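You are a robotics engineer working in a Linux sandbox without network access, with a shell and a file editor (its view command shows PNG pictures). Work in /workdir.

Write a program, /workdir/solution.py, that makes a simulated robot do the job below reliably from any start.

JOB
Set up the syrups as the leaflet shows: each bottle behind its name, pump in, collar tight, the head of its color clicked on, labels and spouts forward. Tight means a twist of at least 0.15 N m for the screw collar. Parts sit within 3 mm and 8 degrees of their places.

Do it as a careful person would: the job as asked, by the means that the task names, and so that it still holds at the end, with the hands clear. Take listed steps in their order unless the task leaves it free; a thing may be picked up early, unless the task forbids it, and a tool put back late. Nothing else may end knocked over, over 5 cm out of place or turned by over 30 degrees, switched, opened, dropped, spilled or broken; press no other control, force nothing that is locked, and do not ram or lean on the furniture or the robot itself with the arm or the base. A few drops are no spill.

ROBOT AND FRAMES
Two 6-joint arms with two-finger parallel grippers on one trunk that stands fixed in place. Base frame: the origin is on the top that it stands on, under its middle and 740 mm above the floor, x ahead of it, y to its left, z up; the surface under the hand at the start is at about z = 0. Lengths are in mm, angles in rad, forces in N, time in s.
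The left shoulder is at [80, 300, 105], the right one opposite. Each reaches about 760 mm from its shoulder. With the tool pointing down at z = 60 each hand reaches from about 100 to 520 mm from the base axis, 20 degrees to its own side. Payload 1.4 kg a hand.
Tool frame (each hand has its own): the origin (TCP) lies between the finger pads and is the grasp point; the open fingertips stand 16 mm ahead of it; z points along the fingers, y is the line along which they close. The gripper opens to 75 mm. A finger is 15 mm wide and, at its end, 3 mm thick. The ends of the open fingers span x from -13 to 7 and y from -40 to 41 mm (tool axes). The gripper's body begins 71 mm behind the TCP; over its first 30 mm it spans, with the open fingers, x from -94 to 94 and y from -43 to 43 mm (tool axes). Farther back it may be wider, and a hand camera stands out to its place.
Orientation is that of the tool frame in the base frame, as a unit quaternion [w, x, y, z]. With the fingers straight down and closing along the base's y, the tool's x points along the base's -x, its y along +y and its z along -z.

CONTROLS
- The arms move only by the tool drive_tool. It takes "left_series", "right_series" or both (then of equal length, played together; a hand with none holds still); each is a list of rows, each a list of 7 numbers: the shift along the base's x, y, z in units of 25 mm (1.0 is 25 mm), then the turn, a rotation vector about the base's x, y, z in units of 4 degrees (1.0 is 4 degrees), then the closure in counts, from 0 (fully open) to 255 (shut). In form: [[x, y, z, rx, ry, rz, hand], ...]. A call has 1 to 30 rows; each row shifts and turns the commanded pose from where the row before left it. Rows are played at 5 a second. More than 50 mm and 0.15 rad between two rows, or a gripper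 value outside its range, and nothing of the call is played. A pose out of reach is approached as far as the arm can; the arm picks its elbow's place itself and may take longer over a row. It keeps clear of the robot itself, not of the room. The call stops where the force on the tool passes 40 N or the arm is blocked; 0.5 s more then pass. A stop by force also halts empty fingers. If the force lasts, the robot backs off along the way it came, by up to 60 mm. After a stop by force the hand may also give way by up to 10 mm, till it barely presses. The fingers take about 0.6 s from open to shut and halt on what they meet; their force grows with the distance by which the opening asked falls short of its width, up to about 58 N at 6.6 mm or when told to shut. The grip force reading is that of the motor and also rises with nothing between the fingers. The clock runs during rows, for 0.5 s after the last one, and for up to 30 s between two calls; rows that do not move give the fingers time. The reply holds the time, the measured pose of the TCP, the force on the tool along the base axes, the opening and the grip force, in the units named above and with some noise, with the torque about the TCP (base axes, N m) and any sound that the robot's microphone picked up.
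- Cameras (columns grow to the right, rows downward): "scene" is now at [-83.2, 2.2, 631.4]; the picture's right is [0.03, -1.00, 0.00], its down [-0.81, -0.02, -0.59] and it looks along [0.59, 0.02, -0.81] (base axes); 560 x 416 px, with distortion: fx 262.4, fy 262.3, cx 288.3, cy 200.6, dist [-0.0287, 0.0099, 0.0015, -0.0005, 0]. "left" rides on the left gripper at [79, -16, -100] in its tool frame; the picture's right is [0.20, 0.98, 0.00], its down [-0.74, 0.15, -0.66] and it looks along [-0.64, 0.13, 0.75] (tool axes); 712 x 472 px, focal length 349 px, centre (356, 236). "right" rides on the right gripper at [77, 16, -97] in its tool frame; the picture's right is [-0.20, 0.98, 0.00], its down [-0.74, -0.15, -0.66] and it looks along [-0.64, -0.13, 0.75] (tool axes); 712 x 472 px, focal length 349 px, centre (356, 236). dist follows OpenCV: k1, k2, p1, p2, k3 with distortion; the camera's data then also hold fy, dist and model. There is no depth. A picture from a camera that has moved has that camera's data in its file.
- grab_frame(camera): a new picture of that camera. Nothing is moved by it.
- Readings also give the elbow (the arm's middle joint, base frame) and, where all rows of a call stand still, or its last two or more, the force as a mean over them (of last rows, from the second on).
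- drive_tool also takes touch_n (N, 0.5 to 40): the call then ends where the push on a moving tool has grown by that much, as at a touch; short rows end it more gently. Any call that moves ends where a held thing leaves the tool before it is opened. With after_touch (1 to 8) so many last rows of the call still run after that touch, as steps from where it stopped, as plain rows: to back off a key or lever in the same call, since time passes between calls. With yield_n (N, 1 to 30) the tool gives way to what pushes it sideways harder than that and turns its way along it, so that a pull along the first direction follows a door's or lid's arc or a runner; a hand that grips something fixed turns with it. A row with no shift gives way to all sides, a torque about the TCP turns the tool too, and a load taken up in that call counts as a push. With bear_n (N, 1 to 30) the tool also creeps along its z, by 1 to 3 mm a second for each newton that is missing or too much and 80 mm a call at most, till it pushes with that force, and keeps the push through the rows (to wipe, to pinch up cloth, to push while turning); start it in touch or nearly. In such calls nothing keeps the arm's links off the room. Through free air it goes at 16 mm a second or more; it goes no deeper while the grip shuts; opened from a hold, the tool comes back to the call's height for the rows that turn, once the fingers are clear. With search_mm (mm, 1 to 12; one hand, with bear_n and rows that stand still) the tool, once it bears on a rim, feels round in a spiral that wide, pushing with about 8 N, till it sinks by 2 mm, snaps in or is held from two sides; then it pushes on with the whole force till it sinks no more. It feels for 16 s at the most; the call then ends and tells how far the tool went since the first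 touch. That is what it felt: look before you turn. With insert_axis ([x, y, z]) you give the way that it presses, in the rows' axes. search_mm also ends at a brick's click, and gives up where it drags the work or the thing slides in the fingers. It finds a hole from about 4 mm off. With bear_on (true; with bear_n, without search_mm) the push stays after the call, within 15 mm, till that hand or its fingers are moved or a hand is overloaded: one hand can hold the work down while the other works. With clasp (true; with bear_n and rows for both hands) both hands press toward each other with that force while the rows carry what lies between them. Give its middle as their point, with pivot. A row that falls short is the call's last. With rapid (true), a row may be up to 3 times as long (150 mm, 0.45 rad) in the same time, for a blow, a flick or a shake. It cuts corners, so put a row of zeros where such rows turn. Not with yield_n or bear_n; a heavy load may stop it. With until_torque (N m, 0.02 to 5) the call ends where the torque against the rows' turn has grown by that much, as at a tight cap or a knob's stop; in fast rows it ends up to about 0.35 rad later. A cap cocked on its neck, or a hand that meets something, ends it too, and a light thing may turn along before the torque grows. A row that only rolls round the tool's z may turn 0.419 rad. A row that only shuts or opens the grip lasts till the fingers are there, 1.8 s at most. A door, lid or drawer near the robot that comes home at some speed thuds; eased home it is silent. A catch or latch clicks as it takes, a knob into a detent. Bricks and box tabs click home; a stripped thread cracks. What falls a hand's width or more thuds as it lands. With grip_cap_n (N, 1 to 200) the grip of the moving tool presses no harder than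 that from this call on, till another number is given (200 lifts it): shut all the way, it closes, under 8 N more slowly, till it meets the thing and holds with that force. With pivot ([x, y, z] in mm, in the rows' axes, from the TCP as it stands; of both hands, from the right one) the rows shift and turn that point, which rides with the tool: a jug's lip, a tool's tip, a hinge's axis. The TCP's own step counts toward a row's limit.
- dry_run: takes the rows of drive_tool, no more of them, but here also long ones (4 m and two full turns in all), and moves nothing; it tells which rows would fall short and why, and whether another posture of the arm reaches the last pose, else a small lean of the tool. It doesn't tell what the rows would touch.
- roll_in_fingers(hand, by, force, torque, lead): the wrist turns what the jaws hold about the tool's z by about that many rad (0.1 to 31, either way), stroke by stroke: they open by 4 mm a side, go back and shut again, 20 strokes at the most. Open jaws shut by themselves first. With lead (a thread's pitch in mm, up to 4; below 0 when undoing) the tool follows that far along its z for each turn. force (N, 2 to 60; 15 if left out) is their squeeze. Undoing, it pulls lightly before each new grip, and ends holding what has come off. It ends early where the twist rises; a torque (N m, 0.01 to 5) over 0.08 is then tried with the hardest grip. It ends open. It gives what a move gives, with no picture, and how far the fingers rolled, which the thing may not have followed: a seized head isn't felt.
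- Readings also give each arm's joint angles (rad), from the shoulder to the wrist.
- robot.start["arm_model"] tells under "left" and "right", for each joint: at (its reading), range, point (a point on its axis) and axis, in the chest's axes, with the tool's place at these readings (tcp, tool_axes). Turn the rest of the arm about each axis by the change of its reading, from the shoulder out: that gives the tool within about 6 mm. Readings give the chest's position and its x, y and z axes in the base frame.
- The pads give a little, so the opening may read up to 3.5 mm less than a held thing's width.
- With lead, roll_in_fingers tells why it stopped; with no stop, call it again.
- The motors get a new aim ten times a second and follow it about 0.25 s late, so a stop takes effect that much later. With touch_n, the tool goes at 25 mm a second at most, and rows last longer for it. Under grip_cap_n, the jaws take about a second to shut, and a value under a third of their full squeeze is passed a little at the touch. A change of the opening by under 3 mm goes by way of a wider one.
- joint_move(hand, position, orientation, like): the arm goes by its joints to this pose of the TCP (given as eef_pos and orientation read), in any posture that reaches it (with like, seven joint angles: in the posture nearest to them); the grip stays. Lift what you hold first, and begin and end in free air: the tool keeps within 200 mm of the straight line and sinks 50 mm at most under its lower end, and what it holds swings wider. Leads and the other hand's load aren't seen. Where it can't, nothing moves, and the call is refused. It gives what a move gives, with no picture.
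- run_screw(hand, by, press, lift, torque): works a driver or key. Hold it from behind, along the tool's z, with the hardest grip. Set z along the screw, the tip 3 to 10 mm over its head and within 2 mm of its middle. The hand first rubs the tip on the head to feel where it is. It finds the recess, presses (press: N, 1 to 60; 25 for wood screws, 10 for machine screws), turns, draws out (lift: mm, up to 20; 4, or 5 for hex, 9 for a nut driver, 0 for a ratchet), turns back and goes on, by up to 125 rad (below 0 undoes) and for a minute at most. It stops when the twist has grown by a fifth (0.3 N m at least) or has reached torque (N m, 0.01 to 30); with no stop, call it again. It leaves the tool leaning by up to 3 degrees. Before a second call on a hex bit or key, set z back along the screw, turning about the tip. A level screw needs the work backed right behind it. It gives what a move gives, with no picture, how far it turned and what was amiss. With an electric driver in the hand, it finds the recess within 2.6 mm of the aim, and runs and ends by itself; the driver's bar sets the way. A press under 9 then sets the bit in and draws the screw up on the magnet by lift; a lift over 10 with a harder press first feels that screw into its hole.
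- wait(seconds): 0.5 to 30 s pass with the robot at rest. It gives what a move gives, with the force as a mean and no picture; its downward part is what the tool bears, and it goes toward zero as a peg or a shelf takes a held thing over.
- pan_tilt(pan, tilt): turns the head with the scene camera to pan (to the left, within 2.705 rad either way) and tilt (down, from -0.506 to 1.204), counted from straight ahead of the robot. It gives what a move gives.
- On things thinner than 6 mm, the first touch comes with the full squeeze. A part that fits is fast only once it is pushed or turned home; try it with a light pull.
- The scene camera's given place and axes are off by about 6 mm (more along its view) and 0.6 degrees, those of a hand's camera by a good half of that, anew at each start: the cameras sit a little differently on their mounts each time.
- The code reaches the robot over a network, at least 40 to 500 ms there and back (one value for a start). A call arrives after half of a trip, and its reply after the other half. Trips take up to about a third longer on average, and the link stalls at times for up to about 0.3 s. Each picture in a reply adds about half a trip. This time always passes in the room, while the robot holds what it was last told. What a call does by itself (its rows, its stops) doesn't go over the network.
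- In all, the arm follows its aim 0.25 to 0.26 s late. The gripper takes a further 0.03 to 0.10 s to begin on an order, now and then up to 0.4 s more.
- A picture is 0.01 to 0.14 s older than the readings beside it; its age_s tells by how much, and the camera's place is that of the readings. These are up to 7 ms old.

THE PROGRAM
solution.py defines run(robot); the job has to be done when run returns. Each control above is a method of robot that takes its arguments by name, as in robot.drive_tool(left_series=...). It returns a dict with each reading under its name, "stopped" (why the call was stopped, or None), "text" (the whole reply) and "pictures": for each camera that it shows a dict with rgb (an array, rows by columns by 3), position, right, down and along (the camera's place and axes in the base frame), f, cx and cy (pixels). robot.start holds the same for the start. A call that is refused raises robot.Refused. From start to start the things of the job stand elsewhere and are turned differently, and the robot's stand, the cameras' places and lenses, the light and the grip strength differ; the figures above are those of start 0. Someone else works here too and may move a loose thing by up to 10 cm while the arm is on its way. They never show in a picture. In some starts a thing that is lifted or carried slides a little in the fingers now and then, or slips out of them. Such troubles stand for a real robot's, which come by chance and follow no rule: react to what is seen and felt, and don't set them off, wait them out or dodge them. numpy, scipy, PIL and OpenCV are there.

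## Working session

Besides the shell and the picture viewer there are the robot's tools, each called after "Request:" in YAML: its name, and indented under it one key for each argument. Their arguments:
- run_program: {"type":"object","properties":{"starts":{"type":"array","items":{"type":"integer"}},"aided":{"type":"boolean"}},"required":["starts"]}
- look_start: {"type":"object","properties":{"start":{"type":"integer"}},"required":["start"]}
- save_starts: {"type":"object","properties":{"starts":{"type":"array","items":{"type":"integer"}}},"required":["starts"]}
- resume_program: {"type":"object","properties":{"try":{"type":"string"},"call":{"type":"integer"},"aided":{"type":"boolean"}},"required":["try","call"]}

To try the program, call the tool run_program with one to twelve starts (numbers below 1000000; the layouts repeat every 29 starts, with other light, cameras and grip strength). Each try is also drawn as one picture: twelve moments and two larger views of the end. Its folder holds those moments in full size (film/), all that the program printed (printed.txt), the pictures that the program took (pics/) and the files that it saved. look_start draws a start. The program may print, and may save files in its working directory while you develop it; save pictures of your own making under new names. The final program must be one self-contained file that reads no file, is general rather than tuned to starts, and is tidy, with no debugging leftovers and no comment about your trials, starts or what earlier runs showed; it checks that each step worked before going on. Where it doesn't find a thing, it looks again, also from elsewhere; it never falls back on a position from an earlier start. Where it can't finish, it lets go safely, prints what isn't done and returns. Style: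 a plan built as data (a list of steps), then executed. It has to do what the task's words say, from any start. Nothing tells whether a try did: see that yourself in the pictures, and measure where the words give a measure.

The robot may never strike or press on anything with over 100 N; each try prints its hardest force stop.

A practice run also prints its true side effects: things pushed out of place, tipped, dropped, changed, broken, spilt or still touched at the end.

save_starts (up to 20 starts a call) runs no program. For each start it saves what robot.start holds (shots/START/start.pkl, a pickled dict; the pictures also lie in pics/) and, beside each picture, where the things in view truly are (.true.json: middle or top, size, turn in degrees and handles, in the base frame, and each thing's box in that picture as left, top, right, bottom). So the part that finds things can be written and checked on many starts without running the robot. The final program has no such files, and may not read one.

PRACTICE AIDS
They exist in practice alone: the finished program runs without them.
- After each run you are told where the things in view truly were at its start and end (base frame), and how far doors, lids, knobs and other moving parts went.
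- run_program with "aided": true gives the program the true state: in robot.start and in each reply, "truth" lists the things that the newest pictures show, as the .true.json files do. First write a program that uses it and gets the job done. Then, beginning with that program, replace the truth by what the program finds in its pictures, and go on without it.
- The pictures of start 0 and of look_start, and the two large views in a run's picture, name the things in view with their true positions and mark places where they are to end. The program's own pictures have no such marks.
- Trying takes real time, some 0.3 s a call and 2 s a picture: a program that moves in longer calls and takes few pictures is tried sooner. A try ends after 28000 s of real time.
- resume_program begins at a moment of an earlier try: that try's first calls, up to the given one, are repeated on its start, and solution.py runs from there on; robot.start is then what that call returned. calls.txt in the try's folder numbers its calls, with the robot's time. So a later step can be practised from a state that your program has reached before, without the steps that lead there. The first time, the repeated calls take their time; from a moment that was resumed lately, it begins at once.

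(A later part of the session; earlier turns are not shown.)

Request:
run_program:
  starts: [351,354,355,356,357,360,363,364,367,368,369,370]

```text
start 351: the program ran to its end; ended at 1968 s after 1211 calls; force stops 0; side effects: none; picture: runs/030_start351/film.png
truly, at the start (base frame, mm): lemon syrup bottle middle [540.0, 361.0, 78.0], turned -71.0 degrees; syrup pump middle [573.0, -323.0, 94.0], turned -94.0 degrees; raspberry syrup bottle middle [396.0, 218.0, 78.0], turned -114.0 degrees; syrup pump middle [570.0, -373.0, 94.0], turned -94.0 degrees; mint syrup bottle middle [503.0, 95.0, 78.0], turned -83.0 degrees; syrup pump middle [566.0, -423.0, 94.0], turned -94.0 degrees; lavender syrup bottle middle [386.0, 135.0, 78.0], turned 73.0 degrees; syrup pump middle [563.0, -473.0, 94.0], turned -94.0 degrees; screw collar middle [313.0, -310.0, 10.0], turned -119.0 degrees; pump head middle [236.0, -136.0, 12.0], turned -33.0 degrees; screw collar middle [428.0, -306.0, 10.0], turned -76.0 degrees; pump head middle [245.0, 57.0, 12.0], turned -74.0 degrees; pump head middle [227.0, -253.0, 12.0], turned -20.0 degrees; screw collar middle [422.0, -461.0, 10.0], turned -100.0 degrees; pump head middle [247.0, -20.0, 12.0], turned -118.0 degrees; drying stand middle [568.0, -398.0, 68.0], turned -94.0 degrees
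truly, at the end (base frame, mm): lemon syrup bottle middle [384.0, 31.0, 94.0], turned -90.0 degrees; syrup pump middle [384.0, -211.0, 130.0], turned -64.0 degrees; raspberry syrup bottle middle [385.0, -50.0, 94.0], turned -90.0 degrees; syrup pump middle [385.0, -131.0, 130.0], turned -71.0 degrees; mint syrup bottle middle [385.0, -130.0, 94.0], turned -91.0 degrees; syrup pump middle [385.0, -51.0, 130.0], turned -62.0 degrees; lavender syrup bottle middle [385.0, -211.0, 94.0], turned -90.0 degrees; syrup pump middle [384.0, 30.0, 130.0], turned -61.0 degrees; screw collar middle [384.0, 31.0, 168.0], turned -104.0 degrees; pump head middle [370.0, 30.0, 215.0], turned -89.0 degrees; screw collar middle [385.0, -50.0, 168.0], turned -69.0 degrees; pump head middle [371.0, -51.0, 215.0], turned -90.0 degrees; screw collar middle [385.0, -130.0, 168.0], turned -83.0 degrees; pump head middle [371.0, -130.0, 215.0], turned -91.0 degrees; screw collar middle [385.0, -211.0, 168.0], turned -63.0 degrees; pump head middle [370.0, -211.0, 215.0], turned -90.0 degrees
All four syrups are set up.

start 354: the program ran to its end; ended at 2064 s after 1121 calls; force stops 0; side effects: none; picture: runs/030_start354/film.png
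truly, at the start (base frame, mm): lemon syrup bottle middle [330.0, 355.0, 78.0], turned 136.0 degrees; syrup pump middle [501.0, -303.0, 94.0], turned -113.0 degrees; raspberry syrup bottle middle [304.0, 266.0, 78.0], turned 21.0 degrees; syrup pump middle [481.0, -349.0, 94.0], turned -113.0 degrees; mint syrup bottle middle [397.0, 175.0, 78.0], turned -105.0 degrees; syrup pump middle [462.0, -395.0, 94.0], turned -113.0 degrees; lavender syrup bottle middle [318.0, 186.0, 78.0], turned -93.0 degrees; syrup pump middle [443.0, -441.0, 94.0], turned -113.0 degrees; screw collar middle [185.0, -204.0, 10.0], turned -100.0 degrees; pump head middle [154.0, -62.0, 12.0], turned -118.0 degrees; screw collar middle [286.0, -272.0, 10.0], turned -70.0 degrees; pump head middle [112.0, 30.0, 12.0], turned -83.0 degrees; screw collar middle [206.0, -431.0, 10.0], turned -80.0 degrees; pump head middle [96.0, -135.0, 12.0], turned 172.0 degrees; screw collar middle [336.0, -345.0, 10.0], turned -91.0 degrees; pump head middle [177.0, 47.0, 12.0], turned -180.0 degrees
truly, at the end (base frame, mm): lemon syrup bottle middle [305.0, 58.0, 94.0], turned -96.0 degrees; syrup pump middle [305.0, 57.0, 130.0], turned -53.0 degrees; raspberry syrup bottle middle [297.0, -22.0, 94.0], turned -95.0 degrees; syrup pump middle [298.0, -22.0, 130.0], turned -66.0 degrees; mint syrup bottle middle [289.0, -102.0, 94.0], turned -95.0 degrees; syrup pump middle [289.0, -101.0, 130.0], turned -63.0 degrees; lavender syrup bottle middle [279.0, -181.0, 94.0], turned -96.0 degrees; syrup pump middle [279.0, -180.0, 130.0], turned -70.0 degrees; screw collar middle [305.0, 58.0, 168.0], turned -82.0 degrees; pump head middle [292.0, 59.0, 215.0], turned -95.0 degrees; screw collar middle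 [289.0, -102.0, 168.0], turned -23.0 degrees; pump head middle [284.0, -20.0, 215.0], turned -97.0 degrees; screw collar middle [297.0, -22.0, 168.0], turned 19.0 degrees; pump head middle [275.0, -100.0, 215.0], turned -95.0 degrees; screw collar middle [279.0, -181.0, 174.0], turned -62.0 degrees; pump head middle [177.0, 47.0, 12.0], turned -180.0 degrees
Could not screw the lavender collar tight: the lavender bottle is not where it should be.
The rack has been moved.
Could not screw the mint collar tight: things have been moved.
Could not screw the lavender collar tight: the lavender bottle is not in its cup.
Could not screw the lavender collar tight: the lavender bottle is not in its cup.
Could not screw the lavender collar tight: the lavender bottle is not in its cup.
Could not screw the lavender collar tight: the lavender bottle is not in its cup.
Could not bring the lavender label back to the front: the lavender bottle is not in its cup.

start 355: the program ran to its end; ended at 2220 s after 1202 calls; force stops 0; side effects: none; picture: runs/030_start355/film.png
truly, at the start (base frame, mm): lemon syrup bottle middle [656.0, 318.0, 78.0], turned 41.0 degrees; syrup pump middle [485.0, -321.0, 94.0], turned -93.0 degrees; raspberry syrup bottle middle [434.0, 283.0, 78.0], turned -138.0 degrees; syrup pump middle [482.0, -371.0, 94.0], turned -93.0 degrees; mint syrup bottle middle [491.0, 83.0, 78.0], turned -109.0 degrees; syrup pump middle [480.0, -421.0, 94.0], turned -93.0 degrees; lavender syrup bottle middle [311.0, 157.0, 78.0], turned -63.0 degrees; syrup pump middle [477.0, -471.0, 94.0], turned -93.0 degrees; screw collar middle [270.0, -260.0, 10.0], turned -85.0 degrees; pump head middle [255.0, -128.0, 12.0], turned -33.0 degrees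; screw collar middle [354.0, -304.0, 10.0], turned -70.0 degrees; pump head middle [252.0, 29.0, 12.0], turned -90.0 degrees; screw collar middle [263.0, -351.0, 10.0], turned -100.0 degrees; pump head middle [232.0, -196.0, 12.0], turned -85.0 degrees; screw collar middle [234.0, -544.0, 10.0], turned 96.0 degrees; pump head middle [238.0, -51.0, 12.0], turned -127.0 degrees
truly, at the end (base frame, mm): lemon syrup bottle middle [384.0, 31.0, 94.0], turned -92.0 degrees; syrup pump middle [384.0, -211.0, 130.0], turned -78.0 degrees; raspberry syrup bottle middle [384.0, -51.0, 94.0], turned -93.0 degrees; syrup pump middle [384.0, -131.0, 130.0], turned -50.0 degrees; mint syrup bottle middle [385.0, -131.0, 94.0], turned -92.0 degrees; syrup pump middle [385.0, -51.0, 130.0], turned -53.0 degrees; lavender syrup bottle middle [385.0, -211.0, 94.0], turned -90.0 degrees; syrup pump middle [384.0, 30.0, 130.0], turned -34.0 degrees; screw collar middle [384.0, -51.0, 168.0], turned -72.0 degrees; pump head middle [370.0, 30.0, 215.0], turned -90.0 degrees; screw collar middle [385.0, -131.0, 168.0], turned -67.0 degrees; pump head middle [371.0, -51.0, 215.0], turned -90.0 degrees; screw collar middle [384.0, 31.0, 168.0], turned -26.0 degrees; pump head middle [370.0, -131.0, 215.0], turned -89.0 degrees; screw collar middle [385.0, -211.0, 168.0], turned 161.0 degrees; pump head middle [371.0, -211.0, 215.0], turned -90.0 degrees
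The collar has been moved.
Could not stand the mint bottle behind its name: things have been moved.
The collar has been moved.
Could not slip a collar over the raspberry pump: things have been moved.
All four syrups are set up.

start 356: the program ran to its end; ended at 1969 s after 1275 calls; force stops 0; side effects: none; picture: runs/030_start356/film.png
truly, at the start (base frame, mm): lemon syrup bottle middle [401.0, 366.0, 78.0], turned -43.0 degrees; syrup pump middle [498.0, -302.0, 94.0], turned -97.0 degrees; raspberry syrup bottle middle [556.0, 266.0, 78.0], turned -103.0 degrees; syrup pump middle [491.0, -351.0, 94.0], turned -97.0 degrees; mint syrup bottle middle [497.0, 144.0, 78.0], turned -99.0 degrees; syrup pump middle [485.0, -401.0, 94.0], turned -97.0 degrees; lavender syrup bottle middle [347.0, 235.0, 78.0], turned -118.0 degrees; syrup pump middle [479.0, -451.0, 94.0], turned -97.0 degrees; screw collar middle [472.0, -200.0, 10.0], turned -101.0 degrees; pump head middle [241.0, -59.0, 12.0], turned 157.0 degrees; screw collar middle [350.0, -274.0, 10.0], turned -173.0 degrees; pump head middle [224.0, 97.0, 12.0], turned -127.0 degrees; screw collar middle [282.0, -338.0, 10.0], turned -117.0 degrees; pump head middle [234.0, -216.0, 12.0], turned -146.0 degrees; screw collar middle [274.0, -415.0, 10.0], turned -67.0 degrees; pump head middle [230.0, 16.0, 12.0], turned -96.0 degrees
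truly, at the end (base frame, mm): lemon syrup bottle middle [385.0, 79.0, 94.0], turned -90.0 degrees; syrup pump middle [385.0, -1.0, 130.0], turned -70.0 degrees; raspberry syrup bottle middle [384.0, -1.0, 94.0], turned -91.0 degrees; syrup pump middle [384.0, -161.0, 130.0], turned -73.0 degrees; mint syrup bottle middle [385.0, -81.0, 94.0], turned -92.0 degrees; syrup pump middle [384.0, -81.0, 130.0], turned -45.0 degrees; lavender syrup bottle middle [384.0, -161.0, 94.0], turned -90.0 degrees; syrup pump middle [384.0, 79.0, 130.0], turned -55.0 degrees; screw collar middle [385.0, 79.0, 168.0], turned 160.0 degrees; pump head middle [371.0, 79.0, 215.0], turned -90.0 degrees; screw collar middle [384.0, -161.0, 168.0], turned -179.0 degrees; pump head middle [371.0, -1.0, 215.0], turned -91.0 degrees; screw collar middle [384.0, -1.0, 168.0], turned -51.0 degrees; pump head middle [370.0, -81.0, 215.0], turned -90.0 degrees; screw collar middle [385.0, -81.0, 168.0], turned -10.0 degrees; pump head middle [370.0, -161.0, 215.0], turned -90.0 degrees
All four syrups are set up.

start 357: the program ran to its end; ended at 1995 s after 1187 calls; force stops 0; side effects: none; picture: runs/030_start357/film.png
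truly, at the start (base frame, mm): lemon syrup bottle middle [590.0, 245.0, 78.0], turned -135.0 degrees; syrup pump middle [503.0, -391.0, 94.0], turned -81.0 degrees; raspberry syrup bottle middle [379.0, 211.0, 78.0], turned -69.0 degrees; syrup pump middle [511.0, -441.0, 94.0], turned -81.0 degrees; mint syrup bottle middle [491.0, -1.0, 78.0], turned -92.0 degrees; syrup pump middle [520.0, -490.0, 94.0], turned -81.0 degrees; lavender syrup bottle middle [312.0, 125.0, 78.0], turned -68.0 degrees; syrup pump middle [528.0, -539.0, 94.0], turned -81.0 degrees; screw collar middle [406.0, -351.0, 10.0], turned -74.0 degrees; pump head middle [257.0, -226.0, 12.0], turned -77.0 degrees; screw collar middle [305.0, -433.0, 10.0], turned 17.0 degrees; pump head middle [252.0, -50.0, 12.0], turned -118.0 degrees; screw collar middle [252.0, -361.0, 10.0], turned 94.0 degrees; pump head middle [314.0, -354.0, 12.0], turned 2.0 degrees; screw collar middle [267.0, -576.0, 10.0], turned -84.0 degrees; pump head middle [270.0, -107.0, 12.0], turned -92.0 degrees
truly, at the end (base frame, mm): lemon syrup bottle middle [384.0, -21.0, 94.0], turned -88.0 degrees; syrup pump middle [385.0, -261.0, 130.0], turned -63.0 degrees; raspberry syrup bottle middle [385.0, -101.0, 94.0], turned -88.0 degrees; syrup pump middle [385.0, -180.0, 130.0], turned -41.0 degrees; mint syrup bottle middle [385.0, -181.0, 94.0], turned -88.0 degrees; syrup pump middle [385.0, -102.0, 130.0], turned -39.0 degrees; lavender syrup bottle middle [385.0, -261.0, 94.0], turned -93.0 degrees; syrup pump middle [384.0, -21.0, 130.0], turned -22.0 degrees; screw collar middle [384.0, -21.0, 168.0], turned -47.0 degrees; pump head middle [370.0, -21.0, 216.0], turned -90.0 degrees; screw collar middle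 [385.0, -181.0, 168.0], turned 45.0 degrees; pump head middle [371.0, -102.0, 215.0], turned -90.0 degrees; screw collar middle [385.0, -101.0, 168.0], turned 150.0 degrees; pump head middle [371.0, -180.0, 215.0], turned -90.0 degrees; screw collar middle [385.0, -261.0, 168.0], turned -41.0 degrees; pump head middle [371.0, -261.0, 215.0], turned -89.0 degrees
Could not stand the raspberry bottle behind its name: the grip was lost.
All four syrups are set up.

start 360: the program ran to its end; ended at 2223 s after 1161 calls; force stops 0; side effects: none; picture: runs/030_start360/film.png
truly, at the start (base frame, mm): lemon syrup bottle middle [465.0, 425.0, 78.0], turned 47.0 degrees; syrup pump middle [421.0, -243.0, 94.0], turned -103.0 degrees; raspberry syrup bottle middle [304.0, 327.0, 78.0], turned -116.0 degrees; syrup pump middle [410.0, -289.0, 95.0], turned -111.0 degrees; mint syrup bottle middle [382.0, 138.0, 78.0], turned -85.0 degrees; syrup pump middle [398.0, -340.0, 94.0], turned -103.0 degrees; lavender syrup bottle middle [362.0, 244.0, 78.0], turned -107.0 degrees; syrup pump middle [386.0, -389.0, 94.0], turned -103.0 degrees; screw collar middle [217.0, -243.0, 10.0], turned 4.0 degrees; pump head middle [125.0, -26.0, 12.0], turned -73.0 degrees; screw collar middle [274.0, -210.0, 10.0], turned -73.0 degrees; pump head middle [147.0, 128.0, 12.0], turned -95.0 degrees; screw collar middle [212.0, -322.0, 10.0], turned -104.0 degrees; pump head middle [172.0, -144.0, 12.0], turned -68.0 degrees; screw collar middle [284.0, -414.0, 10.0], turned -80.0 degrees; pump head middle [116.0, 56.0, 12.0], turned -120.0 degrees
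truly, at the end (base frame, mm): lemon syrup bottle middle [284.0, 129.0, 94.0], turned -93.0 degrees; syrup pump middle [284.0, 129.0, 130.0], turned -73.0 degrees; raspberry syrup bottle middle [285.0, 50.0, 94.0], turned -92.0 degrees; syrup pump middle [285.0, 49.0, 130.0], turned -46.0 degrees; mint syrup bottle middle [284.0, -30.0, 94.0], turned -90.0 degrees; syrup pump middle [284.0, -31.0, 130.0], turned -54.0 degrees; lavender syrup bottle middle [284.0, -111.0, 94.0], turned -92.0 degrees; syrup pump middle [284.0, -111.0, 130.0], turned -52.0 degrees; screw collar middle [285.0, 50.0, 168.0], turned -20.0 degrees; pump head middle [270.0, 128.0, 214.0], turned -85.0 degrees; screw collar middle [284.0, -30.0, 168.0], turned -98.0 degrees; pump head middle [271.0, 50.0, 215.0], turned -90.0 degrees; screw collar middle [284.0, 129.0, 168.0], turned -79.0 degrees; pump head middle [270.0, -31.0, 215.0], turned -90.0 degrees; screw collar middle [284.0, -111.0, 168.0], turned -17.0 degrees; pump head middle [270.0, -111.0, 215.0], turned -90.0 degrees
Could not stand the mint bottle behind its name: the grip was lost.
All four syrups are set up.

start 363: the program ran to its end; ended at 2127 s after 1309 calls; force stops 0; side effects: none; picture: runs/030_start363/film.png
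truly, at the start (base frame, mm): lemon syrup bottle middle [477.0, 442.0, 78.0], turned -24.0 degrees; syrup pump middle [573.0, -289.0, 94.0], turned -113.0 degrees; raspberry syrup bottle middle [414.0, 298.0, 78.0], turned -73.0 degrees; syrup pump middle [554.0, -335.0, 94.0], turned -113.0 degrees; mint syrup bottle middle [491.0, 195.0, 78.0], turned -145.0 degrees; syrup pump middle [535.0, -381.0, 94.0], turned -113.0 degrees; lavender syrup bottle middle [322.0, 205.0, 78.0], turned -67.0 degrees; syrup pump middle [515.0, -428.0, 94.0], turned -113.0 degrees; screw collar middle [293.0, -271.0, 10.0], turned -77.0 degrees; pump head middle [271.0, -98.0, 12.0], turned -75.0 degrees; screw collar middle [423.0, -262.0, 10.0], turned -97.0 degrees; pump head middle [292.0, 73.0, 12.0], turned 11.0 degrees; screw collar middle [297.0, -382.0, 10.0], turned -111.0 degrees; pump head middle [186.0, -72.0, 12.0], turned -80.0 degrees; screw collar middle [318.0, -465.0, 10.0], turned -60.0 degrees; pump head middle [255.0, -12.0, 12.0], turned -122.0 degrees
truly, at the end (base frame, mm): lemon syrup bottle middle [383.0, 80.0, 94.0], turned -90.0 degrees; syrup pump middle [383.0, 80.0, 130.0], turned -84.0 degrees; raspberry syrup bottle middle [383.0, -1.0, 94.0], turned -89.0 degrees; syrup pump middle [384.0, -2.0, 130.0], turned -82.0 degrees; mint syrup bottle middle [385.0, -80.0, 94.0], turned -91.0 degrees; syrup pump middle [384.0, -80.0, 130.0], turned -73.0 degrees; lavender syrup bottle middle [384.0, -161.0, 94.0], turned -88.0 degrees; syrup pump middle [384.0, -161.0, 130.0], turned -78.0 degrees; screw collar middle [383.0, 81.0, 168.0], turned -2.0 degrees; pump head middle [369.0, 80.0, 215.0], turned -90.0 degrees; screw collar middle [383.0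, -1.0, 168.0], turned -92.0 degrees; pump head middle [370.0, -2.0, 215.0], turned -89.0 degrees; screw collar middle [385.0, -80.0, 168.0], turned -75.0 degrees; pump head middle [370.0, -80.0, 215.0], turned -90.0 degrees; screw collar middle [384.0, -161.0, 168.0], turned -21.0 degrees; pump head middle [371.0, -161.0, 215.0], turned -90.0 degrees
All four syrups are set up.

start 364: the program ran to its end; ended at 2350 s after 1240 calls; force stops 0; side effects: none; picture: runs/030_start364/film.png
truly, at the start (base frame, mm): lemon syrup bottle middle [444.0, 372.0, 78.0], turned 140.0 degrees; syrup pump middle [478.0, -430.0, 94.0], turned -60.0 degrees; raspberry syrup bottle middle [431.0, 210.0, 78.0], turned -77.0 degrees; syrup pump middle [502.0, -473.0, 94.0], turned -60.0 degrees; mint syrup bottle middle [495.0, 128.0, 78.0], turned -86.0 degrees; syrup pump middle [527.0, -516.0, 94.0], turned -60.0 degrees; lavender syrup bottle middle [361.0, 115.0, 78.0], turned -102.0 degrees; syrup pump middle [552.0, -560.0, 94.0], turned -60.0 degrees; screw collar middle [483.0, -231.0, 10.0], turned -123.0 degrees; pump head middle [257.0, -177.0, 12.0], turned -114.0 degrees; screw collar middle [477.0, -334.0, 10.0], turned -105.0 degrees; pump head middle [163.0, -123.0, 12.0], turned -50.0 degrees; screw collar middle [259.0, -356.0, 10.0], turned -119.0 degrees; pump head middle [257.0, -283.0, 12.0], turned -86.0 degrees; screw collar middle [260.0, -525.0, 10.0], turned -81.0 degrees; pump head middle [274.0, -42.0, 12.0], turned -118.0 degrees
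truly, at the end (base frame, mm): lemon syrup bottle middle [383.0, -22.0, 94.0], turned -89.0 degrees; syrup pump middle [384.0, -260.0, 130.0], turned -28.0 degrees; raspberry syrup bottle middle [220.0, -139.0, 25.0], turned -36.0 degrees; syrup pump middle [384.0, -181.0, 130.0], turned -14.0 degrees; mint syrup bottle middle [383.0, -181.0, 94.0], turned -88.0 degrees; syrup pump middle [168.0, -221.0, 16.0], turned -14.0 degrees; lavender syrup bottle middle [384.0, -260.0, 94.0], turned -88.0 degrees; syrup pump middle [382.0, -22.0, 130.0], turned -29.0 degrees; pump head middle [175.0, -132.0, 12.0], turned 137.0 degrees; screw collar middle [383.0, -22.0, 168.0], turned 10.0 degrees; pump head middle [163.0, -122.0, 12.0], turned -46.0 degrees; screw collar middle [383.0, -181.0, 168.0], turned -72.0 degrees; pump head middle [370.0, -180.0, 216.0], turned -91.0 degrees; screw collar middle [384.0, -260.0, 168.0], turned -22.0 degrees; pump head middle [370.0, -260.0, 215.0], turned -90.0 degrees; drying stand middle [515.0, -495.0, 68.0], turned -60.0 degrees
Could not slip a collar over the lavender pump: the collar did not go into its place.
Could not slip a collar over the raspberry pump: the pump is not where it should be.
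The lemon head has been moved.
Could not slip a collar over the raspberry pump: the raspberry bottle has no pump.
Could not slip a collar over the raspberry pump: the raspberry bottle has no pump.
Could not slip a collar over the raspberry pump: the raspberry bottle has no pump.
Could not slip a collar over the raspberry pump: the raspberry bottle has no pump.
Could not screw the raspberry collar tight: the raspberry bottle has no collar.

start 367: the simulator could not run this start; take another

start 368: the program ran to its end; ended at 1974 s after 1227 calls; force stops 0; side effects: none; picture: runs/030_start368/film.png
truly, at the start (base frame, mm): lemon syrup bottle middle [457.0, 429.0, 78.0], turned -124.0 degrees; syrup pump middle [401.0, -289.0, 94.0], turned -68.0 degrees; raspberry syrup bottle middle [318.0, 322.0, 78.0], turned -88.0 degrees; syrup pump middle [421.0, -336.0, 94.0], turned -68.0 degrees; mint syrup bottle middle [394.0, 137.0, 78.0], turned 9.0 degrees; syrup pump middle [440.0, -382.0, 94.0], turned -68.0 degrees; lavender syrup bottle middle [243.0, 198.0, 78.0], turned -70.0 degrees; syrup pump middle [459.0, -428.0, 94.0], turned -68.0 degrees; screw collar middle [290.0, -245.0, 10.0], turned -115.0 degrees; pump head middle [169.0, -80.0, 12.0], turned -106.0 degrees; screw collar middle [171.0, -316.0, 10.0], turned -88.0 degrees; pump head middle [103.0, 52.0, 12.0], turned -83.0 degrees; screw collar middle [309.0, -377.0, 10.0], turned -67.0 degrees; pump head middle [139.0, -148.0, 12.0], turned -21.0 degrees; screw collar middle [228.0, -453.0, 10.0], turned -97.0 degrees; pump head middle [175.0, -13.0, 12.0], turned -97.0 degrees
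truly, at the end (base frame, mm): lemon syrup bottle middle [284.0, 80.0, 94.0], turned -90.0 degrees; syrup pump middle [284.0, -161.0, 130.0], turned -40.0 degrees; raspberry syrup bottle middle [285.0, -1.0, 94.0], turned -90.0 degrees; syrup pump middle [284.0, -81.0, 130.0], turned -18.0 degrees; mint syrup bottle middle [284.0, -81.0, 94.0], turned -89.0 degrees; syrup pump middle [284.0, -1.0, 130.0], turned -11.0 degrees; lavender syrup bottle middle [284.0, -161.0, 94.0], turned -91.0 degrees; syrup pump middle [283.0, 79.0, 130.0], turned -15.0 degrees; screw collar middle [285.0, -1.0, 168.0], turned -128.0 degrees; pump head middle [269.0, 80.0, 215.0], turned -90.0 degrees; screw collar middle [284.0, 80.0, 168.0], turned -43.0 degrees; pump head middle [271.0, -1.0, 215.0], turned -90.0 degrees; screw collar middle [284.0, -161.0, 168.0], turned -22.0 degrees; pump head middle [270.0, -81.0, 215.0], turned -90.0 degrees; screw collar middle [284.0, -81.0, 168.0], turned -2.0 degrees; pump head middle [270.0, -161.0, 215.0], turned -89.0 degrees
All four syrups are set up.

start 369: the program ran to its end; ended at 2262 s after 1273 calls; force stops 0; side effects: none; picture: runs/030_start369/film.png
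truly, at the start (base frame, mm): lemon syrup bottle middle [457.0, 394.0, 78.0], turned -78.0 degrees; syrup pump middle [479.0, -286.0, 94.0], turned -88.0 degrees; raspberry syrup bottle middle [412.0, 315.0, 78.0], turned -108.0 degrees; syrup pump middle [481.0, -336.0, 94.0], turned -88.0 degrees; mint syrup bottle middle [502.0, 147.0, 78.0], turned -85.0 degrees; syrup pump middle [483.0, -386.0, 94.0], turned -88.0 degrees; lavender syrup bottle middle [279.0, 213.0, 78.0], turned -82.0 degrees; syrup pump middle [485.0, -436.0, 94.0], turned -88.0 degrees; screw collar middle [492.0, -207.0, 10.0], turned -88.0 degrees; pump head middle [212.0, -42.0, 12.0], turned -45.0 degrees; screw collar middle [291.0, -247.0, 10.0], turned -121.0 degrees; pump head middle [185.0, 77.0, 12.0], turned -107.0 degrees; screw collar middle [302.0, -332.0, 10.0], turned -115.0 degrees; pump head middle [191.0, -147.0, 12.0], turned 138.0 degrees; screw collar middle [340.0, -396.0, 10.0], turned -101.0 degrees; pump head middle [262.0, 34.0, 12.0], turned -29.0 degrees
truly, at the end (base frame, mm): lemon syrup bottle middle [384.0, 79.0, 94.0], turned -92.0 degrees; syrup pump middle [383.0, -161.0, 130.0], turned -69.0 degrees; raspberry syrup bottle middle [385.0, -1.0, 94.0], turned -92.0 degrees; syrup pump middle [384.0, -81.0, 130.0], turned -41.0 degrees; mint syrup bottle middle [385.0, -81.0, 94.0], turned -89.0 degrees; syrup pump middle [385.0, -1.0, 130.0], turned -49.0 degrees; lavender syrup bottle middle [383.0, -161.0, 94.0], turned -90.0 degrees; syrup pump middle [384.0, 80.0, 130.0], turned -30.0 degrees; screw collar middle [383.0, -161.0, 168.0], turned -70.0 degrees; pump head middle [370.0, 80.0, 215.0], turned -90.0 degrees; screw collar middle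 [384.0, 79.0, 168.0], turned -118.0 degrees; pump head middle [371.0, -1.0, 215.0], turned -90.0 degrees; screw collar middle [385.0, -1.0, 168.0], turned -51.0 degrees; pump head middle [370.0, -81.0, 216.0], turned -90.0 degrees; screw collar middle [385.0, -81.0, 168.0], turned -134.0 degrees; pump head middle [369.0, -161.0, 215.0], turned -89.0 degrees
Could not stand the mint bottle behind its name: the grip was lost.
Could not stand the mint bottle behind its name: the grip was lost.
All four syrups are set up.

start 370: the program ran to its end; ended at 2150 s after 1207 calls; force stops 0; side effects: none; picture: runs/030_start370/film.png
truly, at the start (base frame, mm): lemon syrup bottle middle [405.0, 405.0, 78.0], turned 167.0 degrees; syrup pump middle [463.0, -262.0, 94.0], turned -87.0 degrees; raspberry syrup bottle middle [499.0, 341.0, 78.0], turned -116.0 degrees; syrup pump middle [465.0, -312.0, 94.0], turned -87.0 degrees; mint syrup bottle middle [470.0, 141.0, 78.0], turned -74.0 degrees; syrup pump middle [468.0, -362.0, 94.0], turned -87.0 degrees; lavender syrup bottle middle [396.0, 237.0, 78.0], turned -118.0 degrees; syrup pump middle [470.0, -412.0, 94.0], turned -87.0 degrees; screw collar middle [371.0, -193.0, 10.0], turned -83.0 degrees; pump head middle [206.0, 25.0, 12.0], turned -79.0 degrees; screw collar middle [472.0, -174.0, 10.0], turned -133.0 degrees; pump head middle [201.0, 111.0, 12.0], turned -52.0 degrees; screw collar middle [358.0, -274.0, 10.0], turned -60.0 degrees; pump head middle [263.0, -156.0, 12.0], turned -113.0 degrees; screw collar middle [275.0, -281.0, 10.0], turned -121.0 degrees; pump head middle [294.0, 60.0, 12.0], turned -172.0 degrees
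truly, at the end (base frame, mm): lemon syrup bottle middle [383.0, 129.0, 94.0], turned -92.0 degrees; syrup pump middle [385.0, -111.0, 130.0], turned -62.0 degrees; raspberry syrup bottle middle [384.0, 50.0, 94.0], turned -90.0 degrees; syrup pump middle [384.0, -32.0, 130.0], turned -49.0 degrees; mint syrup bottle middle [385.0, -31.0, 94.0], turned -88.0 degrees; syrup pump middle [384.0, 50.0, 130.0], turned -48.0 degrees; lavender syrup bottle middle [385.0, -111.0, 94.0], turned -91.0 degrees; syrup pump middle [384.0, 130.0, 130.0], turned -40.0 degrees; screw collar middle [383.0, 129.0, 168.0], turned -100.0 degrees; pump head middle [370.0, 130.0, 215.0], turned -90.0 degrees; screw collar middle [385.0, -111.0, 168.0], turned -58.0 degrees; pump head middle [370.0, 50.0, 216.0], turned -89.0 degrees; screw collar middle [385.0, -31.0, 168.0], turned -23.0 degrees; pump head middle [370.0, -32.0, 216.0], turned -90.0 degrees; screw collar middle [384.0, 50.0, 168.0], turned -73.0 degrees; pump head middle [372.0, -111.0, 215.0], turned -90.0 degrees
All four syrups are set up.
```

```bash
cd /workdir; grep -n -E "Could|The " runs/030_start354/out.txt | head -4; n=$(grep -n "Could" runs/030_start354/out.txt | head -1 | cut -d: -f1); sed -n "$((n-32)),$((n+30))p" runs/030_start354/out.txt | cut -c1-190
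```

```text
242:Could not screw the lavender collar tight: the lavender bottle is not where it should be.
253:The rack has been moved.
254:Could not screw the mint collar tight: things have been moved.
331:Could not screw the lavender collar tight: the lavender bottle is not in its cup.
>> 590 t=955 cpu=208 wall=1939 slip a collar over the raspberry pump
    591 close_on collar right [ 196. -428.   22.] h-80 t31
    594 confirm collar [-0.6 -1.6  0.4] [0. 0. 0.] 
    596 confirm collar [-0.2 -0.3  1.1] [0. 0. 0.] 
    598 closed 34.9 [0.9 0.8 0.4] [-0.2  0.   0.4]
    600 aim left True dist 188 off 14 elev -21
    605 hold collar [ 0.1 -2.6 -0.1] [ 0.  -0.3  0. ] pres [[0.64, 0.83], [0.66, 0.67]] 
    605 site [ 1.5 -0.   0.7] [0. 0. 0.] 
    608 hold collar [-0.1 -0.1  0.2] [ 0. -0. -0.] pres [[0.63, 0.77], [0.62, 0.65]] 
    608 site [ 1.3 -0.1  0.6] [0. 0. 0.] 
    608 lower from [ 0.8  0.2 60.8] [ 0.1  0.  -0.1] right [274.   2. 246.] h60 t31
    628 lowered -1.4 [ 0.2  0.5 -1.4] [ 0.5 -0.3 -0. ] lag [-0.4 -0.   3. ] [ 0.4 -0.3 -0.1] [1.  1.9 9.7]
    633 over seat collar -1.5 
Done: slip a collar over the raspberry pump.
>> 633 t=1014 cpu=213 wall=2036 slip a collar over the lemon pump
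    634 close_on collar left [ 174. -200.   22.] h-80 t31
    638 confirm collar [ 1.3 -0.1  0.1] [0. 0. 0.] 
    640 confirm collar [-0.4 -0.5  0.5] [0. 0. 0.] 
    641 closed 34.3 [-0.5 -0.7 -0.8] [ 0.1  0.  -0.4]
    646 aim right True dist 240 off 16 elev -3
    648 hold collar [-1.4  0.7  1.7] [ 0.1 -0.2 -0. ] pres [[0.69, 0.65], [0.46, 0.79]] 
    648 site [0.2 1.1 1.7] [0. 0. 0.] 
    652 hold collar [-0.7 -0.2  0.3] [ 0.  -0.1  0. ] pres [[0.65, 0.65], [0.48, 0.77]] 
    652 site [1.4 1.7 1.2] [0. 0. 0.] 
    655 hold collar [ 0.1  0.3 -0.1] [0.3 0.1 0. ] pres [[0.66, 0.62], [0.5, 0.77]] 
    655 site [0.5 1.2 1.5] [0. 0. 0.] 
    656 lower from [ 0.5  0.7 61.3] [ 0.1 -0.1  0.1] left [274.  84. 246.] h-40 t31
    677 lowered -2.8 [ 1.5 -0.6 -2.8] [-0.3 -0.5 -0.1] lag [-0.5  1.4  3.9] [-0.1 -0.4 -0.1] [-2.2  0.6 11. ]
    682 over seat collar -1.8 
Done: slip a collar over the lemon pump.
>> 682 t=1085 cpu=219 wall=2146 screw the lavender collar tight
    683 twist plan ('right', '[ 273. -161.  182.] h81 t39', -60, '[ 272. -158.  127.] h-16 t95')
Could not screw the lavender collar tight: the lavender bottle is not where it should be.
    688 hunt lavender bottle [ 274. -158.   16.]
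    690 aim left False dist 136 off 57 elev -5
    691 aim right True dist 241 off 25 elev 7
    694 lying 4 160 0.33 l90 d-121 [386. -44.  27.] 0.33 l90 d-124 [419.  -7.  26.] 0.30 l90 d40 [ 299. -123.   27.]
    694 front lavender bottle -153.0 doubt 60 
    694 found lavender bottle None [402. -46.   0.] 
>> 694 t=1115 cpu=245 wall=2225 screw the mint collar tight
    695 twist plan ('left', '[273. -76. 182.] h-68 t31', -20, '[272. -80. 117.] h32 t83')
    695 twist plan ('right', '[274. -81. 182.] h92 t39', -70, '[272. -78. 117.] h-16 t90')
    695 close_on lemon head left [154. -65.  22.] h-58 t15
The rack has been moved.
Could not screw the mint collar tight: things have been moved.
>> 699 t=1150 cpu=250 wall=2292 screw the raspberry collar tight
    700 twist plan ('right', '[288. -21. 182.] h103 t39', -80, '[286. -18. 117.] h-14 t90')
    703 confirm raspberry bottle [ 1.4 -1.1  1.8] [0. 0. 0.] 
    714 swing right [283. -20. 181.] h24 t38 w 34.7 lag [-1.2 -0.8 -2.6] [-0.7  0.5  0.8] [-1.8 -4.8 -4.6] [-0.03, -0.07, 0.09]
    715 swing right [288. -22. 184.] h103 t39 w 49.6 lag [1.  0.2 0.1] [-0.2 -0.3 -0.2] [-4.7 -3.2 -4.1] [0.0, -0.07, -0.01]
    716 swing right [284. -19. 183.] h23 t39 w 34.5 lag [-0.   0.2  0.1] [-0.2 -0.1  0.6] [-2.  -5.1 -1.3] [-0.05, 0.0, 0.09]
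    717 swing right [289. -22. 182.] h102 t39 w 48.7 lag [ 1.8 -0.2 -0.9] [-0.  -0.3 -0.3] [-4.  -2.5 -5.1] [-0.01, -0.04, -0.05]
    718 swing right [284. -20. 182.] h23 t39 w 34.9 lag [-0.  -0.6 -0.9] [-0.3  0.2  0.4] [-1.4 -4.7 -1.5] [-0.06, -0.14, 0.08]
    719 swing right [288. -21. 184.] h102 t39 w 49.2 lag [1.7 0.9 0.2] [ 0.  -0.2 -0.3] [-4.4 -0.9 -3.6] [-0.01, -0.06, -0.03]
    720 swing right [285. -19. 183.] h23 t39 w 34.6 lag [1.3 0.1 0.3] [-0.4 -0.6  0.5] [-1.9 -2.7 -1.3] [-0.14, -0.07, 0.08]
    721 swing right [286. -22. 183.] h103 t39 w 49.3 lag [0.3 0.  0.2] [-0.2 -0.2 -0.2] [-5.5 -1.8 -4.8] [0.01, -0.05, -0.09]
    722 swing right [284. -19. 182.] h23 t39 w 34.9 lag [ 0.3  0.4 -0.2] [-0.3 -0.   0.5] [-1.4 -4.3 -2.5] [-0.09, 0.02, 0.12]
    723 swing right [288. -22. 182.] h102 t39 w 48.8 lag [ 1.1  0.1 -0.2] [-0.1 -0.3 -0.3] [-3.9 -1.7 -3. ] [0.0, -0.09, -0.06]
    724 swing right [284. -19. 182.] h23 t39 w 35.3 lag [ 0.2  0.  -0.9] [-0.5 -0.2  0.6] [-2.5 -4.3 -2.7] [-0.09, -0.02, 0.04]
    725 swing right [289. -22. 183.] h102 t39 w 49.1 lag [2.  0.6 0.7] [-0.2 -0.3 -0.6] [-5.4 -2.  -4.1] [-0.02, -0.04, -0.09]
    726 swing right [284. -20. 183.] h23 t39 w 34.1 lag [ 0.5 -0.2  0.2] [-0.2  0.   0.5] [-1.6 -3.5 -2.3] [-0.16, -0.07, 0.14]
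    727 swing right [287. -22. 181.] h102 t39 w 49.1 lag [ 1.1  0.2 -0.9] [-0.4 -0.4 -0.5] [-5.6 -2.  -3.5] [-0.03, -0.06, -0.09]
    728 swing right [284. -20. 182.] h23 t39 w 35.0 lag [ 0.3 -0.3 -1.1] [-0.5 -0.1  0.4] [-0.7 -4.7 -0.3] [-0.09, -0.12, 0.09]
```

```bash
cd /workdir; grep -n -E "Could|The " runs/030_start364/out.txt | head -4; n=$(grep -n "Could" runs/030_start364/out.txt | head -1 | cut -d: -f1); sed -n "$((n-36)),$((n+2))p" runs/030_start364/out.txt | cut -c1-200
```

```text
202:Could not slip a collar over the lavender pump: the collar did not go into its place.
244:Could not slip a collar over the raspberry pump: the pump is not where it should be.
253:The lemon head has been moved.
256:Could not slip a collar over the raspberry pump: the raspberry bottle has no pump.
    467 confirm pump [-0.3 -3.  -0. ] [ 0.   0.  -0.2] 
    469 confirm pump [0.  3.5 0.4] [0.  0.  0.2] 
    474 closed 12.1 [ 0.7 -0.2  0.5] [ 0.  -0.  -0.2]
    476 aim left True dist 191 off 1 elev -18
    480 hold pump [-4.3 -2.1  1. ] [0.2 0.1 0. ] pres [[0.33, 0.35], [0.52, 0.44]] 
    480 site [-0.3  2.3  0.8] [ 0.  0. -0.] 
    485 hold pump [-0.7 -0.  -0. ] [ 0.1  0.1 -0. ] pres [[0.22, 0.42], [0.55, 0.44]] 
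    485 site [-0.1  1.6  0.7] [ 0.  0. -0.] 
    489 lower from [  0.5   0.5 136.6] [ 0.  -0.5 -0.1] right [380.  -8. 326.] h20 t67
    523 lowered 0.0 [3.  3.4 0. ] [ 0.8 -0.7  0. ] lag [2.  0.5 6.1] [ 1.  -0.9 -0.1] [-0.1  0.8  6.5]
    528 over seat pump -1.1 
Done: put a pump into the lemon bottle.
>> 528 t=827 cpu=179 wall=1738 slip a collar over the lavender pump
    529 close_on collar right [ 253. -515.   22.] h-50 t31
    532 confirm collar [ 0.3 -1.3  0.3] [0. 0. 0.] 
    535 confirm collar [-0.3 -0.8  1. ] [0. 0. 0.] 
    536 closed 35.0 [0.5 0.6 0.4] [-0.1 -0.3  0.1]
    538 aim left True dist 260 off 21 elev -16
    543 hold collar [-5.4 -1.8  1.6] [-0.2  0.8 -0. ] pres [[0.08, 0.83], [0.82, 0.67]] 
    543 site [-2.1  0.2 -0.8] [0. 0. 0.] 
    546 hold collar [-0.4 -0.2  0.6] [-0.1  0.2 -0. ] pres [[0.09, 0.81], [0.78, 0.67]] 
    546 site [-1.4  0.2 -0.7] [0. 0. 0.] 
    547 lower from [-0.9 -0.3 60.6] [-0.   0.  -0.1] right [ 379. -251.  243.] h10 t32
    556 lowered 37.0 [ 5.7  0.9 37. ] [ 0.2 -1.6 -0.1] lag [5.2 0.5 4.2] [ 0.3 -1.7  0. ] [2.6 0.7 6.7]
    561 hold collar [-0.4  0.1  0.1] [-0.1  0.3 -0. ] pres [[0.08, 0.81], [0.81, 0.67]] 
    561 site [-0.  -0.5  1.2] [0. 0. 0.] 
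    565 hold collar [-0.2  0.1  0.1] [-0.  0.  0.] pres [[0.09, 0.81], [0.77, 0.67]] 
    565 site [-1.2 -1.3  0.3] [0. 0. 0.] 
    565 lower from [ 0.1  0.3 60.6] [0.1 0.4 0.1] right [ 380. -252.  244.] h10 t32
    582 lowered 8.2 [2.6 0.9 8.2] [ 0.2 -1.  -0.2] lag [1.2 0.7 3.3] [ 0.3 -0.7 -0.1] [ 1.5 -1.3  6.7]
    587 hold collar [ 0.1 -0.3 -0.1] [-0.1  0.2  0. ] pres [[0.07, 0.81], [0.8, 0.67]] 
    587 site [ 1.  -0.8  0.7] [0. 0. 0.] 
    591 hold collar [ 0.1  0.  -0.2] [-0.  -0.3 -0. ] pres [[0.07, 0.81], [0.77, 0.67]] 
    591 site [ 1.3 -0.1  0.5] [0. 0. 0.] 
    591 lower from [-0.8 -0.5 60.5] [-0.1  0.2 -0.1] right [ 382. -251.  244.] h10 t32
    609 lowered 5.5 [3.3 0.3 5.5] [ 0.1 -1.1  0.2] lag [2.5 0.7 4.9] [ 0.3 -1.3  0.2] [ 1.1 -1.1  9.6]
Could not slip a collar over the lavender pump: the collar did not go into its place.
>> 613 t=949 cpu=187 wall=2030 slip a collar over the lavender pump
   # 616 ['left hand out of reach, approached as far as the arm can: row 14 (row 14: the arm is stretched; short by 5.0 mm and 0.017 rad)']
```

```bash
cd /workdir; sed -n "204,256p" runs/030_start364/out.txt | cut -c1-200; ls runs/030_start364/pics | sed -n '1,3p'; cat dev/replay.py tmp/crop.py
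```

```text
   # 616 ['left hand out of reach, approached as far as the arm can: row 14 (row 14: the arm is stretched; short by 5.0 mm and 0.017 rad)']
    617 aim left True dist 326 off 52 elev 6
    620 hold collar [ 2.3 -1.9 -1.2] [ 3.   4.9 -0. ] pres [[0.58, 0.85], [0.82, 0.67]] 
    623 hold collar [ 1.6 -0.9 -0.2] [ 0.3  0.4 -0. ] pres [[0.68, 0.75], [0.8, 0.69]] 
    624 lower from [ 0.8 -0.3 21.2] [0.2 0.2 0.1] right [ 328. -478.   42.] h-30 t38
    634 lowered 0.1 [ 4.2 -2.7  0.1] [-0.9 -1.  -0.1] lag [ 6.5 -4.4  5.7] [-1.5 -1.6  0.2] [-1.7 -1.   5.3]
    638 close_on collar right [ 328. -478.   22.] h-40 t31
    641 confirm collar [ 2.5 -2.5  0.4] [ 0.  0. -0.] 
    644 confirm collar [ 0.  -0.8  0.5] [ 0.  0. -0.] 
    645 closed 34.2 [ 1.3 -0.   1.6] [ 0.4  0.4 -0.1]
    647 aim left True dist 242 off 24 elev -9
    651 hold collar [ 0.7 -1.2 -0.9] [ 0.  -0.9 -0. ] pres [[0.24, 0.83], [0.8, 0.69]] 
    651 site [ 2.1 -0.   1.4] [0. 0. 0.] 
    655 hold collar [-1.1  0.   0.8] [-0.1  0.4  0. ] pres [[0.38, 0.83], [0.65, 0.69]] 
    655 site [1.2 1.3 1.1] [0. 0. 0.] 
    656 lower from [-0.1  0.1 60.6] [0.1 0.3 0.1] right [ 378. -250.  249.] h10 t30
    677 lowered -3.1 [ 1.3  0.2 -3.1] [ 0.1 -0.7 -0.1] lag [-0.1 -1.   3.5] [-0.2 -0.5 -0.2] [-0.5  0.6 10.2]
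    682 over seat collar -2.0 
Done: slip a collar over the lavender pump.
>> 682 t=1040 cpu=195 wall=2198 slip a collar over the mint pump
    683 close_on collar right [ 251. -347.   22.] h-40 t31
    686 confirm collar [-0.7 -1.6  0.1] [0. 0. 0.] 
    688 confirm collar [0.1 0.3 0.2] [0. 0. 0.] 
    689 closed 34.1 [-1.2 -0.4 -0.7] [0.5 0.2 0.2]
    691 aim left True dist 238 off 14 elev 8
    696 hold collar [-1.3 -1.2  1.7] [ 0.2 -1.2 -0. ] pres [[0.63, 0.79], [0.71, 0.6]] 
    696 site [-0.9  0.1  1.7] [0. 0. 0.] 
    700 hold collar [-1.2 -0.7  0.1] [-0.3 -0.1 -0. ] pres [[0.64, 0.79], [0.75, 0.62]] 
    700 site [-0.8 -0.1  1.4] [0. 0. 0.] 
    701 lower from [-0.7 -0.3 61.1] [-0.3  0.1 -0.2] right [ 376. -172.  247.] h20 t29
    722 lowered -2.9 [ 0.6  0.2 -2.9] [ 0.3 -0.6 -0. ] lag [-2.5 -1.5  4. ] [-0.  -0.1 -0.1] [-1.  -0.6 13.6]
    727 over seat collar -0.7 
Done: slip a collar over the mint pump.
>> 727 t=1097 cpu=199 wall=2304 slip a collar over the raspberry pump
    728 close_on collar right [ 471. -324.   22.] h-90 t31
    731 confirm collar [-0.2 -0.7 -0.1] [0. 0. 0.] 
    734 confirm collar [-0.1 -0.4 -0.2] [0. 0. 0.] 
    735 closed 34.4 [ 1.7 -1.  -0.5] [-0.7 -0.1 -0.1]
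    737 aim left True dist 240 off 17 elev 8
    742 hold collar [-1.8 -2.2  0.9] [-0.4 -0.2  0. ] pres [[0.67, 0.79], [0.74, 0.67]] 
Could not slip a collar over the raspberry pump: the pump is not where it should be.
    743 hunt pump [378. -92.  45.]
    745 aim left True dist 311 off 30 elev 23
    745 aim right False dist 278 off 10 elev 65
    748 lying 4 160 0.49 l73 d64 [ 211. -323.    4.] 0.37 l76 d75 [ 214. -269.    5.] 0.32 l103 d-91 [ 235. -112.   39.]
    750 aim left True dist 242 off 32 elev 23
    752 aim left True dist 239 off 2 elev 22
    754 aim left True dist 240 off 27 elev 23
    755 lying 3 130 0.41 l96 d-110 [ 224. -146.   30.] 0.38 l85 d-127 [ 269. -168.   -2.] 0.37 l79 d77 [ 156. -375.   -4.]
The lemon head has been moved.
    755 found pump None [ 224. -146.   30.] 
>> 755 t=1180 cpu=283 wall=2500 slip a collar over the raspberry pump
Could not slip a collar over the raspberry pump: the raspberry bottle has no pump.
000_left.json
000_left.png
000_right.json
exec(open('/workdir/dev/tools.py').read());exec(open('/workdir/dev/full.py').read())
class Log:
    "calls numbered as in calls.txt"
    def __init__(s,run):
        L=load(run);s.start=L[0][2];s.states=[r for n,k,r in L if n=='state'];C=[e for e in L[1:] if e[0]!='state']
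        first=[i for i,e in enumerate(L) if e[0]=='state'];s.off=s.states[0]['call']-(first[0]-1) if first else 0
        s.calls={i+1+s.off:e for i,e in enumerate(C)}
    def reading(s,n): return next(s.calls[i][2] for i in range(n,0,-1) if 'clock' in s.calls[i][2])
    def world(s,n,exact=False):
        S=[x for x in s.states if x['call']<=n][-1];r=Replay(s,S['call'] if exact else n)
        w,plan,_=load_state(S,r);w.link.reading=s.reading(r.n);w.plan=plan;return w
    def view(s,w,n):
        w.link.robot.n=n-1;w.link.reading=s.reading(n);c=s.calls[n][1]['camera']
        v=w.overview() if c=='scene' else w.look(w.arms[c=='right']);v.truth=s.calls[n][2].get('truth');v.n=n;v.cam=c;return v
    def pics(s,a,b): return [n for n in range(a,b+1) if n in s.calls and s.calls[n][0]=='grab_frame']
    def show(s,a,b):
        w=s.world(a)
        for n in range(a,b+1):
            c,k,r=s.calls[n]
            if c!='drive_tool': print(n,c,k);continue
            h='left' if 'left_series' in k else 'right';rows=np.array(k[h+'_series']);w.link.reading=r;A=w.arms[h=='right']
            print(n,h[0],len(rows),(rows[:,:3].sum(0)*25).round(1),int(rows[-1,6]),'->',A.pose.p.round(1),desc(A.pose).split(']')[1],'w',A.opening,'F',A.read('force'),'q',(A.q/DEG).round(1),r['stopped'] or '',*re.findall('heard.*',r['text']))
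class Replay:
    class Refused(Exception): pass
    def __init__(s,log,n): s.log=log;s.n=n;s.truths=[]
    def __getattr__(s,name):
        def f(**k):
            s.n+=1;c,kk,r=s.log.calls[s.n]
            if c!=name or k.get('camera')!=kk.get('camera'): raise RuntimeError(f'diverged at {s.n}: {name} vs {c}')
            if c=='grab_frame' and r.get('truth'): s.truths=s.truths[-3:]+[r['truth']]
            return fat(r)
        return f
exec(open('/workdir/dev/replay.py').read())
def crop(v,p,r=45,S=200):
    c=v.project(vec(*p));h=int(np.clip(r*v.focal[0]/norm(vec(*p)-v.camera.p),12,200))
    im=cv2.getRectSubPix(bright(v,1.8),(2*h,2*h),tuple(map(float,c)));im=cv2.resize(im,(S,S),interpolation=cv2.INTER_CUBIC)
    return np.ascontiguousarray(im[::-1,::-1]) if v.tool else im
if __name__=='__main__':
    L=Log('025_start120');w=L.world(616);rows=[[crop(L.view(w,n),(376,-110,10),32) for n in L.pics(610,624)[1:]]+[crop(L.view(w,n),(258,-235,10),32) for n in (599,601)]];L.show(606,606)
    for run in ('024_start10','024_start18','024_start23','024_start62'):
        L=Log(run);N=max(L.calls);w=L.world(N);P=L.pics(N-130,N);seen={}
        for n in P:
            for t in L.calls[n][2].get('truth') or []:
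                if t.get('tilt',0)>20 and t['centre'][2]<20: seen.setdefault((tuple(np.round(t['centre'])),t['tilt'],t['yaw']),[]).append(n);tt=t
        for k,ns in seen.items():
            V=sorted([L.view(w,n) for n in ns],key=lambda v:norm(v.camera.p-k[0])+1e3*(not v.shows(v.project(vec(*k[0])))));print(run,k,[v.n for v in V[:4]])
            if len(rows[-1])>5: rows.append([])
            rows[-1]+=[crop(v,k[0]) for v in V[:4]]
    print(tt);tile(rows)
```

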